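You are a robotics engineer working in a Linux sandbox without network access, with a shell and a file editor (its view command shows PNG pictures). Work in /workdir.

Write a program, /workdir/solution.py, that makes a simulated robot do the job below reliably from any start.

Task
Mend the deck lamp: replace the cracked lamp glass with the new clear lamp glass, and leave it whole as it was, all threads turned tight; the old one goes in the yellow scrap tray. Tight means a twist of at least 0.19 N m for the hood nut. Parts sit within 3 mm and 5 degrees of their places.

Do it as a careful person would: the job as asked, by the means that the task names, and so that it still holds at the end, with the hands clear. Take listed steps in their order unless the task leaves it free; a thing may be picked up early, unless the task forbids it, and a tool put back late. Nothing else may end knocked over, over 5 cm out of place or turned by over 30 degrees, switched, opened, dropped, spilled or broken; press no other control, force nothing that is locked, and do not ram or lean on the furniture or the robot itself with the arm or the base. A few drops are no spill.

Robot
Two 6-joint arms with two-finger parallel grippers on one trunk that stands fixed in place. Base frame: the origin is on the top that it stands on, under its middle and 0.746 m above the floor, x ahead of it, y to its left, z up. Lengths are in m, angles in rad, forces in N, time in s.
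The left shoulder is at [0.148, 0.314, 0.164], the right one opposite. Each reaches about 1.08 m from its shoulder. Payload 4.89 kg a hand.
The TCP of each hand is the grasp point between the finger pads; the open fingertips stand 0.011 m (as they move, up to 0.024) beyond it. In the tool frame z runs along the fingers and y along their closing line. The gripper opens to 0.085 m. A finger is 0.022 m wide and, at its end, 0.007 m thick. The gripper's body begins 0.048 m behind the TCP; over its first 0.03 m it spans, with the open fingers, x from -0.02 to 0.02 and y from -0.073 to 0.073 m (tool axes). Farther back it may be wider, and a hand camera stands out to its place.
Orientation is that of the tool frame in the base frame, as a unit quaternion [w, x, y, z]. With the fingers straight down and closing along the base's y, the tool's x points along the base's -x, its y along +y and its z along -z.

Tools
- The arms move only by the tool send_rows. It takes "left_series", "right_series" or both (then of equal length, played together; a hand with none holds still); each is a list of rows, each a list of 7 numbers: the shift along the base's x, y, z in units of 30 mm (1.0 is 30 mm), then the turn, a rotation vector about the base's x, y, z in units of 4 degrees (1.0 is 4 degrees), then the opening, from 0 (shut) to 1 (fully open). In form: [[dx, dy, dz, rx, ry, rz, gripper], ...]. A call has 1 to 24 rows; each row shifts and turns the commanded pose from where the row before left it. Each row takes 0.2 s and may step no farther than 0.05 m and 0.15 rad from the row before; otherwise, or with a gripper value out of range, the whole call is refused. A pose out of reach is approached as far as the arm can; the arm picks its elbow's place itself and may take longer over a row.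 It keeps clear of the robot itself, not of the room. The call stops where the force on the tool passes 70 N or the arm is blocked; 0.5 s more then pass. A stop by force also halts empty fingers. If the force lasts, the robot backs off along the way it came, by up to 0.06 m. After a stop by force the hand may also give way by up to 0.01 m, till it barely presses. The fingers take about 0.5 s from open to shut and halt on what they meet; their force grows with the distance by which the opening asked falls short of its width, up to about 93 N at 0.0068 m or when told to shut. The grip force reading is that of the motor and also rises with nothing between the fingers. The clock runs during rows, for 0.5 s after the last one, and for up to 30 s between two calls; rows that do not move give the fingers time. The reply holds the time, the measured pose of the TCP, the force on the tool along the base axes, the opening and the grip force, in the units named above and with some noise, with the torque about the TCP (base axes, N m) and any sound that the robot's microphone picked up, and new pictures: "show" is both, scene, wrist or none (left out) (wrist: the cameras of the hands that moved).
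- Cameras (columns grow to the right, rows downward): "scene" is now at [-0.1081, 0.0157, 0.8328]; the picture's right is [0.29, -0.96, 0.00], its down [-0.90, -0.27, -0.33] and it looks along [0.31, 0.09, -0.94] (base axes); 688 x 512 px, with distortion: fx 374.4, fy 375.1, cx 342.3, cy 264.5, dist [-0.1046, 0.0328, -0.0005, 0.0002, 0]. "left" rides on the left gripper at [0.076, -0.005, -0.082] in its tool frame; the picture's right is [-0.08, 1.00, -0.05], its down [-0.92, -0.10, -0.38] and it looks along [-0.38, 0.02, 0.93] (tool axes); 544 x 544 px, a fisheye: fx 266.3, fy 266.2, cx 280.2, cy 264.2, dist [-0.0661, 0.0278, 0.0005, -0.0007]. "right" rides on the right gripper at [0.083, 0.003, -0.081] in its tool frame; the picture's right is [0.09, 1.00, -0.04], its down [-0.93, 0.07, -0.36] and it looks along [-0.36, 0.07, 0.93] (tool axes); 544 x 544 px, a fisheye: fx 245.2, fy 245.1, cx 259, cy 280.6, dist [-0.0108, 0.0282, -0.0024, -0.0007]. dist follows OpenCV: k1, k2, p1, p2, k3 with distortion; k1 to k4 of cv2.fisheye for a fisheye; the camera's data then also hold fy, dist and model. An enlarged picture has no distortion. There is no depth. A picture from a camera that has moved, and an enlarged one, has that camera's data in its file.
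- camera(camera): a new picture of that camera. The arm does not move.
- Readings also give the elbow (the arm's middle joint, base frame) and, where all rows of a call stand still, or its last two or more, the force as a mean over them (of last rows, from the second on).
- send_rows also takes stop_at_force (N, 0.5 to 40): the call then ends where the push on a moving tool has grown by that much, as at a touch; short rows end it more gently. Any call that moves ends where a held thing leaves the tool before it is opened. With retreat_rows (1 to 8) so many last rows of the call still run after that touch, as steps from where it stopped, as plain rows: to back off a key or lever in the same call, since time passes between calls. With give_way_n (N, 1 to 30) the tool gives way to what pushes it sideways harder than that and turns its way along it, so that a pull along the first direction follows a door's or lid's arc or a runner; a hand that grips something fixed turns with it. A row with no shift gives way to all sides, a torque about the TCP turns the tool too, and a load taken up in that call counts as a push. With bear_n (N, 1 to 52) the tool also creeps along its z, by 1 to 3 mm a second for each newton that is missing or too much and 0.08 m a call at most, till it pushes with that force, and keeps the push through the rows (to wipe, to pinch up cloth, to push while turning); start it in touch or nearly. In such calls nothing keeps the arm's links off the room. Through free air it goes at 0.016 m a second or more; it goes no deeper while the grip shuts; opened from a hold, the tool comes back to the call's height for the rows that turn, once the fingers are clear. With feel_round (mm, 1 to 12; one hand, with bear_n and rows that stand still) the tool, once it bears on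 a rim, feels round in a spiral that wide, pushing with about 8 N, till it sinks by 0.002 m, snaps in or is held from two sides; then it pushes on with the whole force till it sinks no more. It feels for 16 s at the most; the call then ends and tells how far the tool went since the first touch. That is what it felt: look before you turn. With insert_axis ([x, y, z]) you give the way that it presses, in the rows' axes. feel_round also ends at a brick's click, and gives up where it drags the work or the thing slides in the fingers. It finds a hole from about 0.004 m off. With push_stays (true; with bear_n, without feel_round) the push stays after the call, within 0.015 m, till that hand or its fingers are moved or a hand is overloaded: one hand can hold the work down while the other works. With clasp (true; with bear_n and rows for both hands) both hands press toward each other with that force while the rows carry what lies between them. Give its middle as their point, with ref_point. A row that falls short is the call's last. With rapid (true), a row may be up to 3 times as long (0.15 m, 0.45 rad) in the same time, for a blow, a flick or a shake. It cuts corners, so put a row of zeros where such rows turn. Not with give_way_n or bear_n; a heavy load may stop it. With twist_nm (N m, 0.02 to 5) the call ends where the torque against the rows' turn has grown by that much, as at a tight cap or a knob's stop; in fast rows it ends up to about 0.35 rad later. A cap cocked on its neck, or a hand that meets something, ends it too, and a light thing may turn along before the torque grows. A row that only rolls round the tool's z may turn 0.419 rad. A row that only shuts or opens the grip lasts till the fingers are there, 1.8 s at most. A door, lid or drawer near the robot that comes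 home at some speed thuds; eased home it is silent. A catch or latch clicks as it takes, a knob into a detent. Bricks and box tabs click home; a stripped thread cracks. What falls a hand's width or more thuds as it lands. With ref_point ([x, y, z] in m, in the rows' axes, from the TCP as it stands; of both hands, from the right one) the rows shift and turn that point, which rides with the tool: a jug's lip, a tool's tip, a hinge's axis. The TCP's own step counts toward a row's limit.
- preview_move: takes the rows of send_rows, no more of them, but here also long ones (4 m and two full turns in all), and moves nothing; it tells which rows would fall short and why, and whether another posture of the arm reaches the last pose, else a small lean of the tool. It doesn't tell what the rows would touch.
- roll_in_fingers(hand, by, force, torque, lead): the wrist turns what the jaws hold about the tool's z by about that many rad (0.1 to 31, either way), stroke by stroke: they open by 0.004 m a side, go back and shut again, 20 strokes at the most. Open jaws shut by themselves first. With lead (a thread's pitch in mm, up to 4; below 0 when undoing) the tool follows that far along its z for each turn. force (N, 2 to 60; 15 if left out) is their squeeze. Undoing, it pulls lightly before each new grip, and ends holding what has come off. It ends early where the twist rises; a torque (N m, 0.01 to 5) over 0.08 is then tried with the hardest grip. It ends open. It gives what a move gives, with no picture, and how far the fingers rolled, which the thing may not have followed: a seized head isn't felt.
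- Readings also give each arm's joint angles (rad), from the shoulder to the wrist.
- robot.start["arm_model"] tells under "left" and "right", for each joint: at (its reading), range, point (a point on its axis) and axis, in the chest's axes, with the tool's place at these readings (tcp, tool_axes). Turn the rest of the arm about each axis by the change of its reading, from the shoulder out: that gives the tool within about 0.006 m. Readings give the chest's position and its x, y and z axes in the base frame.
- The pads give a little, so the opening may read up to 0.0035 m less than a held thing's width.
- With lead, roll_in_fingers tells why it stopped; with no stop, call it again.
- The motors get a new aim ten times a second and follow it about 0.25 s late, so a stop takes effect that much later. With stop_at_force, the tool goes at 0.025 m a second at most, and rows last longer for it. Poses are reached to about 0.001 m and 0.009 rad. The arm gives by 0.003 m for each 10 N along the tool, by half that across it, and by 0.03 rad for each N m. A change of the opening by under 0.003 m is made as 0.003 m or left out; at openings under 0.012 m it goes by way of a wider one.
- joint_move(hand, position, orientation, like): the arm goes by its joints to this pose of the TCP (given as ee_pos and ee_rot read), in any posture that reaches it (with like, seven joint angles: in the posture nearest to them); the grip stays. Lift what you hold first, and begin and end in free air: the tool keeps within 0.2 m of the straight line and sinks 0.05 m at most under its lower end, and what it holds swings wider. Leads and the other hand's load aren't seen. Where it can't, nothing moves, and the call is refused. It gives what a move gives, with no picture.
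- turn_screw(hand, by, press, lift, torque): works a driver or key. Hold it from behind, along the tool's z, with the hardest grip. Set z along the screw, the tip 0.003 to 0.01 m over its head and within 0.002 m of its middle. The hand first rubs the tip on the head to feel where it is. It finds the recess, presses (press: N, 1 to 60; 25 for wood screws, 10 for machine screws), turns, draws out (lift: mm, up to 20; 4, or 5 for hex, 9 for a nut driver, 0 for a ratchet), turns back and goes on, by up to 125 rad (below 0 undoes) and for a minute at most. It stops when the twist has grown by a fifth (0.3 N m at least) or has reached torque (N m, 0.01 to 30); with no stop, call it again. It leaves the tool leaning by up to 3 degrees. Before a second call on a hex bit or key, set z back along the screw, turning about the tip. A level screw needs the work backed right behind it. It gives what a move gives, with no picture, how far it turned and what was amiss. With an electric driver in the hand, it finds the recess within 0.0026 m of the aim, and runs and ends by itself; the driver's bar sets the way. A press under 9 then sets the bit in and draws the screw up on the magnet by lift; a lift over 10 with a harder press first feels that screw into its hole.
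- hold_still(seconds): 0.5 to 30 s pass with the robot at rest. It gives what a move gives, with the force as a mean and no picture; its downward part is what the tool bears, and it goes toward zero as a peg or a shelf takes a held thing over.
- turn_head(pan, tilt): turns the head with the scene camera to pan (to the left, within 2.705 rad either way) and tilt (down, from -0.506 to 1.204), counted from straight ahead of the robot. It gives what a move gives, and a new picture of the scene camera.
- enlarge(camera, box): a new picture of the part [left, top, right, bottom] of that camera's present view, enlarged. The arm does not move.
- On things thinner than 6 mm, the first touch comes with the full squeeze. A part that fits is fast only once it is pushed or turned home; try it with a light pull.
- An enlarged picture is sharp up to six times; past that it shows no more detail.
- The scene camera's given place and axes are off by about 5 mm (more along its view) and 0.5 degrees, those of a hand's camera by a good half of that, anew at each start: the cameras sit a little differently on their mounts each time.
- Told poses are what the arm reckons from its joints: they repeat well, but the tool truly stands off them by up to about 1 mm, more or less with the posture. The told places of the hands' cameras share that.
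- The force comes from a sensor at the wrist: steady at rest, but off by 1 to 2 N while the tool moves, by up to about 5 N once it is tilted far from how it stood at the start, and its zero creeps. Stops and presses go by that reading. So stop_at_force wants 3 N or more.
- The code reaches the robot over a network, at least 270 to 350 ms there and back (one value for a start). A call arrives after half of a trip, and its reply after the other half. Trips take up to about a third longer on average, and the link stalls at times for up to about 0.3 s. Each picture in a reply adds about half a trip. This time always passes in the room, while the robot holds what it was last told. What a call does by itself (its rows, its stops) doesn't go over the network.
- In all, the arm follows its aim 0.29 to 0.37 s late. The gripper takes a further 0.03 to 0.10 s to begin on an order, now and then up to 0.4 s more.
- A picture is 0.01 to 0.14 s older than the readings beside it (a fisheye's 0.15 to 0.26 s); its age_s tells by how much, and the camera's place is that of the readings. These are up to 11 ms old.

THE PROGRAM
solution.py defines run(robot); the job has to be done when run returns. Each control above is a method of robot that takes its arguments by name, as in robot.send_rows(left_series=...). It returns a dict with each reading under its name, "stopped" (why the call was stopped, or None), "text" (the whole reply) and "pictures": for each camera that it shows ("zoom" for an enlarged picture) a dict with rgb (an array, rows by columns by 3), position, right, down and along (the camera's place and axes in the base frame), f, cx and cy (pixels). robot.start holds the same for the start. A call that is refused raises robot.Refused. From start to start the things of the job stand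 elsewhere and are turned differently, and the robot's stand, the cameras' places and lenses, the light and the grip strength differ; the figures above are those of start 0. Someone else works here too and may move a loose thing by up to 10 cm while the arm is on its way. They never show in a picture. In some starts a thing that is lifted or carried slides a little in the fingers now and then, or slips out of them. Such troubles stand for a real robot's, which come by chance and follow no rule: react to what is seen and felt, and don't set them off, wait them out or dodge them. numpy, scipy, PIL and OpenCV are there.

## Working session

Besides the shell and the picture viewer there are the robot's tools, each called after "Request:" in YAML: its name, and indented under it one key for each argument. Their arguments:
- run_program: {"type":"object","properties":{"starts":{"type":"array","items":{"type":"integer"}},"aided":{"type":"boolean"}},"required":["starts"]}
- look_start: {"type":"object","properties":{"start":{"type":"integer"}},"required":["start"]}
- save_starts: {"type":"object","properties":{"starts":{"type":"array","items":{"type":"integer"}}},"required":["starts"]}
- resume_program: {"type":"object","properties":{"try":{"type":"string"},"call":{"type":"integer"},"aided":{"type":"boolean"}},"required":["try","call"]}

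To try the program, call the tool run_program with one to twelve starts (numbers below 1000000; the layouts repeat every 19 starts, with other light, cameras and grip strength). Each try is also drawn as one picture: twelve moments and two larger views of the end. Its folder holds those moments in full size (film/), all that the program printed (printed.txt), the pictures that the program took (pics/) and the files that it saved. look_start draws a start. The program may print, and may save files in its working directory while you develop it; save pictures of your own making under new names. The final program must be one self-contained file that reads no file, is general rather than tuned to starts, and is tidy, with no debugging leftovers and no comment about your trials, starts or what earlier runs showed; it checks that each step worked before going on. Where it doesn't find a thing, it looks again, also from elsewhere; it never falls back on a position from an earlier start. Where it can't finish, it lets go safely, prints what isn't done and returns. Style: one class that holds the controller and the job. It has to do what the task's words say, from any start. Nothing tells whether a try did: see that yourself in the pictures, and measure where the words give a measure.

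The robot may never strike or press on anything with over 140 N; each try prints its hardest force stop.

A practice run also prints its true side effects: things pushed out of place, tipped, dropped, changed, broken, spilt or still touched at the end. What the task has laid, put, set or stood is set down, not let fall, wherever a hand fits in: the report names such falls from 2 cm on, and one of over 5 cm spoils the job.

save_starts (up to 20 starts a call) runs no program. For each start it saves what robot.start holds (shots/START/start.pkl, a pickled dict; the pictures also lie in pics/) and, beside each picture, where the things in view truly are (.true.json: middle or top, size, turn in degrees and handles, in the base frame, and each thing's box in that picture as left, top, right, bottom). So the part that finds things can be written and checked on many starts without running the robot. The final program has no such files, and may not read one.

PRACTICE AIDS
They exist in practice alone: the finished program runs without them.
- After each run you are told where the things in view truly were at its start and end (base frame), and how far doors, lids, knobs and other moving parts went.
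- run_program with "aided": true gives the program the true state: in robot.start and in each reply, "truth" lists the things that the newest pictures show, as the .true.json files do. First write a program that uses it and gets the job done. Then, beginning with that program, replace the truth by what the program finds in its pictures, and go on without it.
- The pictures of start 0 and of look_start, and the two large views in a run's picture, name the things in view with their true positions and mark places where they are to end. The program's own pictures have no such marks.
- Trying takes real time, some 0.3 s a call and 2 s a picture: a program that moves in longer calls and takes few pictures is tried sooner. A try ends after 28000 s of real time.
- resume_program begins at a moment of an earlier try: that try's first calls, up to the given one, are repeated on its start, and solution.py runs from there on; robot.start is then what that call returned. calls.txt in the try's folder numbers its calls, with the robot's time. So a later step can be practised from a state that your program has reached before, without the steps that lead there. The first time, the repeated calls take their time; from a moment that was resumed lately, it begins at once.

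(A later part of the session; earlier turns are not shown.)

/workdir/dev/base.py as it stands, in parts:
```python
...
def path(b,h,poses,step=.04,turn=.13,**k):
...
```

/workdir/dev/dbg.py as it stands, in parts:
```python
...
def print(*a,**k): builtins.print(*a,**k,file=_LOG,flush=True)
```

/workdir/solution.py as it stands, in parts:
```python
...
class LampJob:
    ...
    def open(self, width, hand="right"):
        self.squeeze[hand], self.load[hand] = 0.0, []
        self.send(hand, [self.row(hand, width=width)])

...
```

```bash
cd /workdir && python3 - <<'E'
from PIL import Image, ImageDraw
import glob
W=Image.new('RGB',(1500,1000))
for i,n in enumerate(range(513,519)):
    f=sorted(glob.glob(f'runs/068_start{n}/film/*.png'))[-1]
    im=Image.open(f).convert('RGB'); s=im.size
    im=im.resize((500,int(500*s[1]/s[0])))
    ImageDraw.Draw(im).text((5,5),str(n),fill=(255,0,0))
    W.paste(im,((i%3)*500,(i//3)*375))
    z=sorted(glob.glob(f'runs/068_start{n}/pics/*zoom*.png'))
    if z: W.paste(Image.open(z[-1]).convert('RGB').resize((250,250)),(i*250,750))
W.save('v/end068.png')
E
for n in 513 514 515 516 517 518; do echo "## $n"; awk '{print $4}' runs/068_start$n/calls.txt | sort | uniq -c | tr '\n' ' '; echo; ls runs/068_start$n/pics | grep -v json | grep -v zoom | tr '\n' ' '; echo; done; sed -n 1094,1125p solution.py; sed -n 1234,1268p solution.py; sed -n 1404,1490p solution.py
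```

```text
## 513
      7 camera     103 enlarge      72 preview_move       6 roll_in_fingers     375 send_rows 
000_left.png 000_right.png 000_scene.png 002_scene.png 007_scene.png 009_scene.png 041_scene.png 067_scene.png 313_right.png 322_scene.png 
## 514
      6 camera     104 enlarge      54 preview_move       6 roll_in_fingers     338 send_rows 
000_left.png 000_right.png 000_scene.png 002_scene.png 007_scene.png 009_scene.png 046_scene.png 262_right.png 272_scene.png 
## 515
      6 camera      96 enlarge      46 preview_move       5 roll_in_fingers     303 send_rows 
000_left.png 000_right.png 000_scene.png 002_scene.png 007_scene.png 009_scene.png 046_scene.png 248_right.png 259_scene.png 
## 516
      6 camera      96 enlarge      46 preview_move       6 roll_in_fingers     300 send_rows 
000_left.png 000_right.png 000_scene.png 002_scene.png 007_scene.png 009_scene.png 044_scene.png 246_right.png 257_scene.png 
## 517
      6 camera      97 enlarge      47 preview_move       6 roll_in_fingers     321 send_rows 
000_left.png 000_right.png 000_scene.png 002_scene.png 010_scene.png 012_scene.png 047_scene.png 266_right.png 277_scene.png 
## 518
      7 camera     105 enlarge      52 preview_move       7 roll_in_fingers     345 send_rows 
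000_left.png 000_right.png 000_scene.png 002_scene.png 007_scene.png 009_scene.png 044_scene.png 257_right.png 268_scene.png 547_scene.png 
    def recover(self, name, lost):
        """Finds a part that left the fingers at this pose: back on its seat, or else on the table."""
        if np.linalg.norm((lost - self.seat(name))[:2]) < .07:
            self.fitted.add(name)
            guess = self.seat(name) + [0, 0, .005, 0, 0, 0, 0]
            R = self.grip_axes(name, guess, True)
            self.travel("right", self.hover_point(name, guess, R) + .02 * UP, R)
            if self.find(self.shape(name), guess, [.005, .005, .008, .1 * (name == "hood")], least=.5) is not None:
                return
        self.search(name, lost)

    def bring(self, name, put, prepare=None):
        """Takes a part and puts it somewhere; looks for it again if it is lost on the way or has to be taken anew."""
        for _ in range(8):
            pose = prepare(name) if prepare and name in self.fitted else self.surround(name)
            if not self.lift(name, pose):
                continue
            if lies(pose):
                self.stand_up(name)
            elif put != self.lay_down and self.pose()[1][2, 0] < -.17:
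                self.lay_down(name)
            elif put(name):
                return
            if self.held:
                self.recover(name, self.release())
            if put == self.put_on and name in NUTS and name in self.fitted:
                self.surround(name)
                return
        raise RuntimeError(f"the {name} could not be moved")

    # ---------------------------------------------------------------- the nuts

    def tighten(self, name, pose, times=2):
        """Turns a nut till the wrist has felt it tight so many times; returns its pose."""
        yaw, felt = self.swing(name) @ [.35, .65], 0
        self.tight.discard(name)
        for stroke in [self.roll_tight] * 3 + [self.inch_tight, self.roll_tight, self.inch_tight]:
            self.hold_lamp()
            self.send("right", self.wind_back(name, pose, yaw))
            if stroke(name):
                self.tight.add(name)
                felt += 1
            pose = self.sight_nut(name, pose)
            if felt == times:
                break
        return pose

    def roll_tight(self, _):
        """One stroke that ends at the twist aimed at; returns whether it did."""
        stopped = self.call("roll_in_fingers", hand="right", by=.3, force=30, torque=TWIST)["stopped"]
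        self.aim["right"] = self.pose()
        return "torque asked" in (stopped or "")

    def inch_tight(self, name):
        """One stroke for pads that slip: small steps with the hardest grip; returns whether the twist got high enough."""
        zero, most = self.now["right_wrist_torque"][2], 0.0
        self.send("right", [self.close(name, .012)])
        for _ in range(12):
            if self.shift("right", [0, 0, 0], -1.7 * DEG * UP) or self.jolted():
                return False
            most = max(most, self.now["right_wrist_torque"][2] - zero)
            if most > (TIGHT + TWIST) / 2:
                break
        return most >= TIGHT

    # ---------------------------------------------------------------- the job

    def remove(self, name):
        self.bring(name, self.lay_down, self.unscrew if name in NUTS else None)

    def check_scrap(self):
        name = "cracked glass"
        for _ in range(3):
            self.rest("right")
            self.let_lamp_go()
            self.map_table()
            if self.find(GLASS, self.loose[name], [.008, .008, .003], "scene", .45) is None:
                self.search(name, self.loose[name])
            if self.in_tray(self.middle(name, self.loose[name])) > .025:
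                return
            self.remove(name)
        raise RuntimeError(f"the {name} does not stay in the tray")

    def fit(self, name):
        """Puts the glass or the hood on the lamp and sees that it sits right."""
        for _ in range(3):
            self.bring(name, self.put_on)
            pose = self.find(self.shape(name), self.seat(name), [.006, .006, .008, .05 * (name == "hood"), .06, .06], count=10000)
            if pose is None:
                self.search(name, self.seat(name))
            elif (np.abs(pose - self.seat(name)) < [.0025, .0025, .002, .06, .04, .04, 1]).all():
                return
        raise RuntimeError(f"the {name} does not sit right")

    def fasten(self, name):
        self.hold_lamp()
        self.bring(name, self.put_on)
        self.screw_down(name)

    def try_nut(self, name):
        """Feels that a nut is still tight."""
        pose = self.tighten(name, self.surround(name), 1)
        if name in self.tight:
            self.line("right", self.hover_point(name, pose), step=.012)
        else:
            self.screw_down(name)

    def withdraw(self):
        self.rest("right")
        self.let_lamp_go()

    def steps(self):
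        return [("raise the arms", self.raise_arms),
                ("find the lamp", self.survey_lamp),
                ("swing the left arm aside", self.make_way),
                ("find the tray and the clear glass", self.survey_table),
                *((f"take off the {name}", partial(self.remove, name)) for name in (*NUTS, "hood", "cracked glass")),
                ("see the cracked glass in the tray", self.check_scrap),
                *((f"put on the {name}", partial(self.fit, name)) for name in ("clear glass", "hood")),
                *((f"screw on the {name}", partial(self.fasten, name)) for name in NUTS),
                (f"try the {NUTS[0]} once more", partial(self.try_nut, NUTS[0])),
                ("take the hands away", self.withdraw)]

    def let_go(self):
        """Sets down what the right hand holds and lifts both hands clear."""
        def empty_hand():
            if self.held and not self.lay_down(self.held[0]):
                self.release()

        def lift_hand():
            if self.held:
                self.shift("right", (self.table - self.pose()[0][2]) * UP, step=.004, stop_at_force=4)
            self.open(self.width["right"] + .008)
            self.shift("right", .06 * UP, step=.005, stop_at_force=8)

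        for action in (empty_hand, lift_hand, partial(self.let_lamp_go, rest=False)):
            with suppress(Exception):
                action()

    def run(self):
        steps = self.steps()
        for i, (_, step) in enumerate(steps):
            try:
                step()
            except Exception as trouble:    # whatever went wrong, the hands have to let go
                self.let_go()
                print(f"Stopped: {trouble}. Not done: {'; '.join(title for title, _ in steps[i:])}.")
                return
        slack = " and the ".join(name for name in NUTS if name not in self.tight)
        print(f"Not done: the {slack} did not feel tight." if slack else "The lamp is mended and the cracked glass is in the tray.")


def run(robot):
    LampJob(robot).run()
```

View /workdir/v/end068.png

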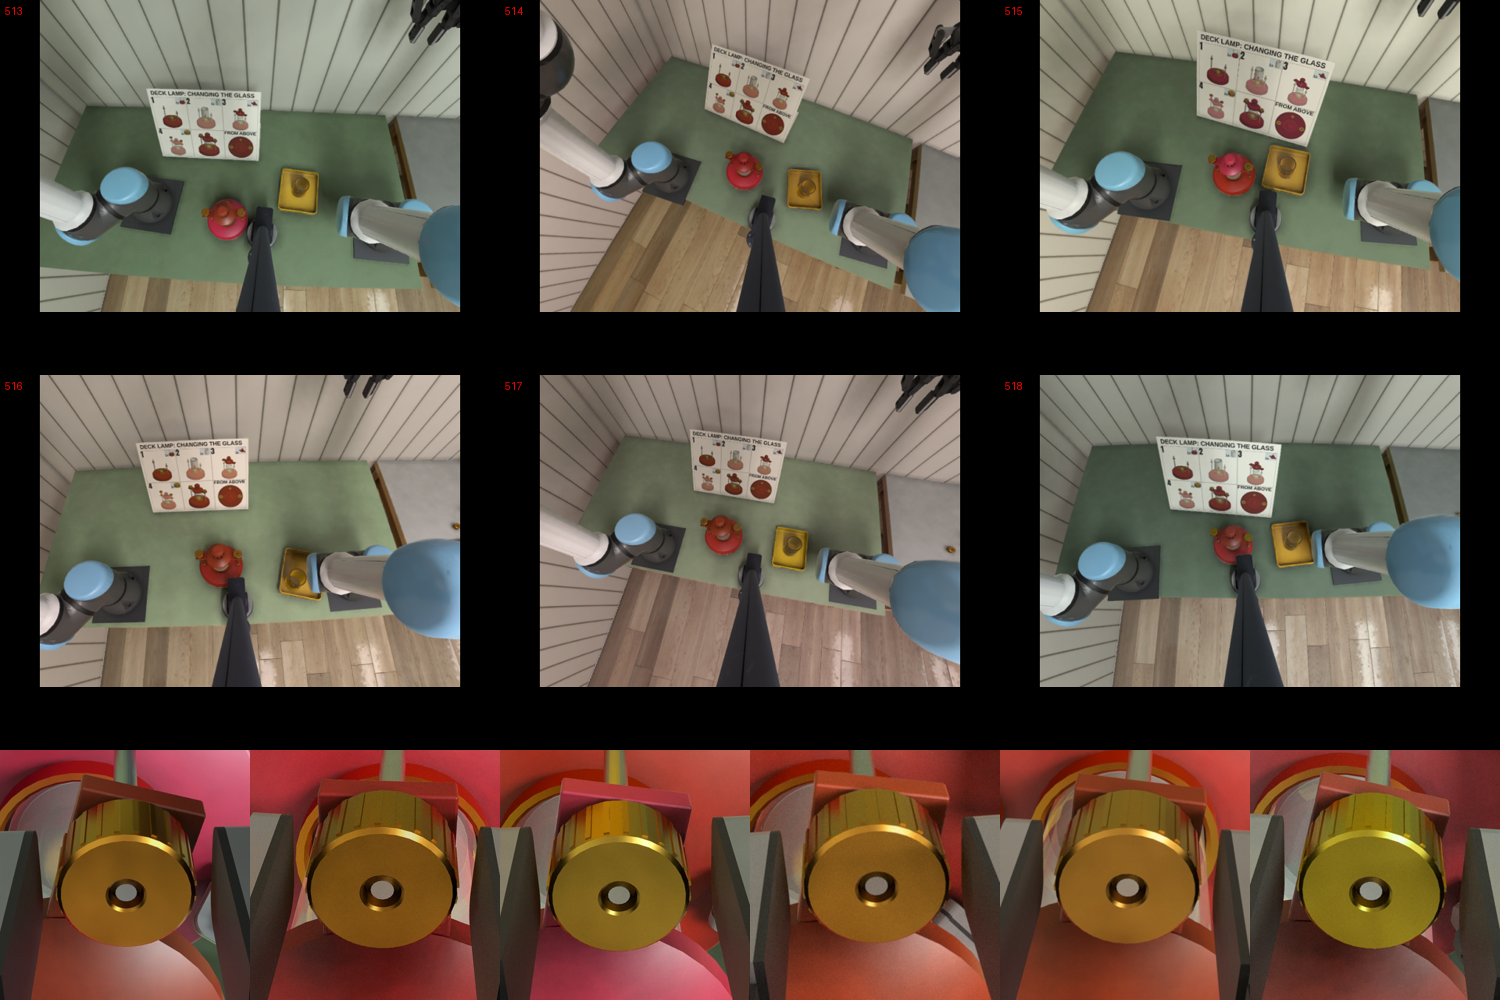

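```bash
cd /workdir && grep -n camera runs/068_start518/calls.txt; grep -n roll_in runs/068_start518/calls.txt; sed -n 672,707p solution.py; sed -n 793,822p solution.py; sed -n 881,914p solution.py; python3 - <<'E'
from PIL import Image, ImageDraw
import glob,os
fs=[f for f in sorted(glob.glob('runs/068_start518/pics/*.png')) if int(os.path.basename(f)[:3])>=440]
print([os.path.basename(f) for f in fs])
W=Image.new('RGB',(1500,250*((len(fs)+5)//6)))
for i,f in enumerate(fs):
    im=Image.open(f).convert('RGB').resize((250,250)); ImageDraw.Draw(im).text((4,4),os.path.basename(f),fill=(0,255,255))
    W.paste(im,((i%6)*250,(i//6)*250))
W.save('v/518late.png')
E
```

```text
2:2 4.8 s camera
6:6 12.6 s camera
8:8 14.9 s camera
36:36 68.3 s camera
217:217 505.9 s camera
227:227 534.5 s camera
492:492 1152.1 s camera
365:365 839.2 s roll_in_fingers
369:369 855.3 s roll_in_fingers
373:373 872.7 s roll_in_fingers
466:466 1084.2 s roll_in_fingers
470:470 1101.2 s roll_in_fingers
474:474 1117.7 s roll_in_fingers
509:509 1198.2 s roll_in_fingers
    def sight_lamp(self, ends=()):
        """Takes the lamp's place, and that of these bare posts, from the hand's camera; returns whether it is there."""
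        pose = self.find(self.lamp_shape(), self.lamp(), [.012, .012, 0, .15], least=.3)
        if pose is not None:
            self.set_lamp(pose)
        reach, missed = .01 if pose is None else .004, not ends
        for end in ends:
            tip = self.find(POST, np.array([*self.posts[end], *self.lamp()[3:]]), [reach, reach], least=.5)
            if tip is None:
                missed = True
            else:
                self.posts[end] = tip[:3]
        return pose is not None or not missed

    def sight_lamp_again(self):
        """Finds a lamp that is no longer where it was."""
        self.rest("right")
        self.let_lamp_go()
        self.set_lamp(np.array([*self.spot_lamp()[:6], self.size]))

    def sight_held(self):
        """Sees how the held part sits in the fingers; returns whether it is still seen or felt there."""
        name, offset, axes = self.held
        p, R = self.pose()
        guess = np.array([*(p + R @ offset), *Rotation.from_matrix(R @ axes).as_euler("ZXY"), self.size])
        for wide, least in ((1, .54), (2.5, .42)):
            span = np.array([.004, .004, .011, .08 * (name == "hood"), .03, .1]) * wide
            pose = self.find(self.shape(name), guess, span, least=least, count=int(12000 * wide))
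            if pose is not None:
                self.held = name, R.T @ (pose[:3] - p), R.T @ frame(pose)
                return True
        self.send("right", [self.row()])
        return self.holding()

    # ---------------------------------------------------------------- calibration

    def hold_lamp(self):
        """Presses the lamp on the table with the left fingertips, unless they are doing so."""
        if self.pressing():
            return
        for p, R in self.holds():
            self.let_lamp_go(rest=False)
            self.open(0, "left")
            if not self.travel("left", p + .012 * UP, R, needed=False):
                continue
            self.shift("left", [0, 0, 0], rest=2)
            self.unloaded = self.force("left")
            if self.shift("left", -.022 * UP, step=.002, stop_at_force=4):
                self.shift("left", [0, 0, 0], rest=8, bear_n=HOLD_FORCE, insert_axis=[0, 0, -1], push_stays=True)
                if self.pressing() and "leant on" not in self.now["text"]:
                    return
        raise RuntimeError("the left hand cannot hold the lamp")

    def pressing(self):
        return self.unloaded is not None and (self.force("left") - self.unloaded)[2] > .55 * HOLD_FORCE

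    def let_lamp_go(self, rest=True):
        if self.unloaded is not None:
            self.unloaded = None
            self.shift("left", .026 * UP, step=.004)
            self.anchor("left")
            if rest:
                self.rest("left")

    # ---------------------------------------------------------------- taking and putting

    def surround(self, name):
        """Finds a part from above and lowers the open fingers around it; returns its pose."""
        tried, empty = [], []
        for _ in range(7):
            on_lamp, guess = name in self.fitted, self.place(name)
            low = not on_lamp and (name in NUTS or "glass" in name and lies(guess))
            for least in (.002 * len(tried), -.004):
                if low and self.grips(name, guess, False)[1].max() < least:
                    self.drag_clear(name)
            self.open(self.measure(name, "width") + .014)
            R = self.grip_axes(name, self.place(name), on_lamp, tried)
            guess = self.facing(name, self.place(name), R)
            shape, turn = self.shape(name, lies(guess)), .3 if lies(guess) else .15 * (name == "hood")
            self.travel("right", self.hover_point(name, guess, R), R)
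            pose, fit = self.look(shape, guess, [.012, .012, .009, turn])
            if fit < .55 and name == "hood":
                pose, fit = self.look(shape, pose, [.008, .008, .012, turn, .25, .25], count=30000)
            if fit < .42:
                empty.append(guess)
                self.sight_lamp_again() if on_lamp else self.search(name, guess, empty)
                continue
            self.note(name, pose)
            R = R if lies(pose) else self.grip_axes(name, pose, on_lamp, tried)
            p, above = self.grip_point(name, pose, R), self.hover_point(name, pose, R)
            self.travel("right", above + .008 * R[:, 2], R)
            if not self.line("right", p, R, step=.005, stop_at_force=5) and np.linalg.norm(self.pose()[0] - p) < .003:
                seen = pose if lies(pose) else self.find(shape, pose, [.003, .003, .002, turn / 5])
                if seen is not None:
                    return seen
            else:
                tried.append(R)
            self.line("right", above)
        raise RuntimeError(f"the fingers do not get around the {name}")

['440_zoom.png', '447_zoom.png', '453_zoom.png', '458_zoom.png', '463_zoom.png', '469_zoom.png', '479_zoom.png', '482_zoom.png', '491_zoom.png', '498_zoom.png', '505_zoom.png', '511_zoom.png', '516_zoom.png', '522_zoom.png', '526_zoom.png', '531_zoom.png', '535_zoom.png', '538_zoom.png', '542_zoom.png', '547_scene.png', '548_zoom.png', '551_zoom.png', '554_zoom.png', '566_zoom.png']
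```

View /workdir/v/518late.png

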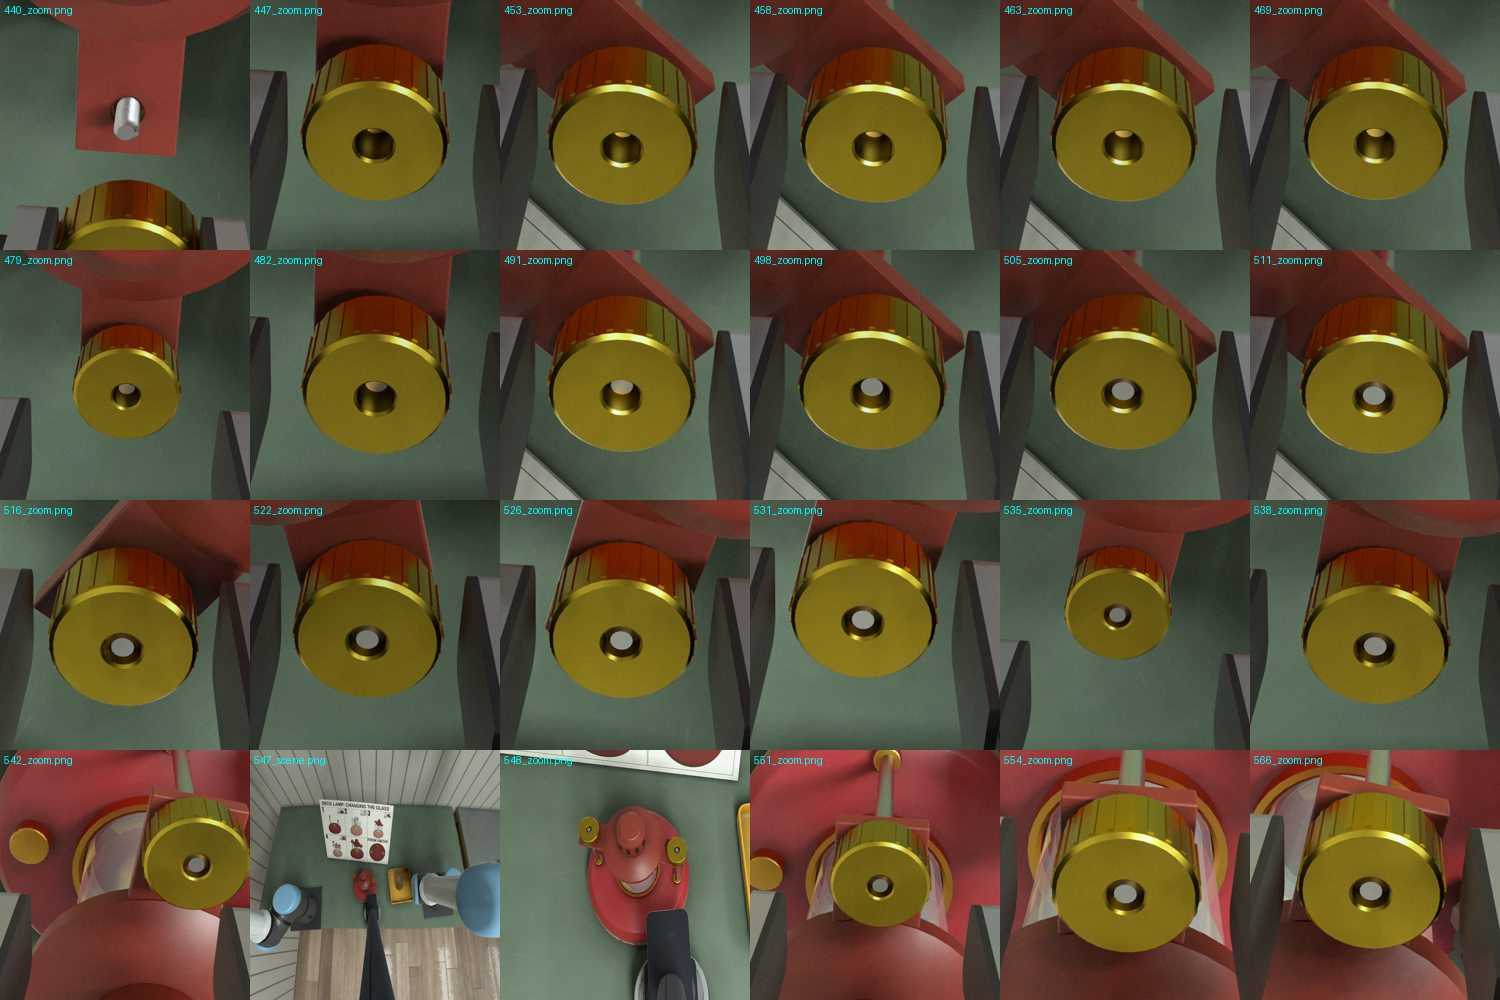

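```bash
cd /workdir && md5sum solution.py runs/068_start513/solution.py runs/065_start500/solution.py && cat runs/06[58]_start*/printed.txt | sort | uniq -c
```

```text
24b5db7b52a7db3390b2f044ecfa2552  solution.py
24b5db7b52a7db3390b2f044ecfa2552  runs/068_start513/solution.py
24b5db7b52a7db3390b2f044ecfa2552  runs/065_start500/solution.py
     18 The lamp is mended and the cracked glass is in the tray.
```

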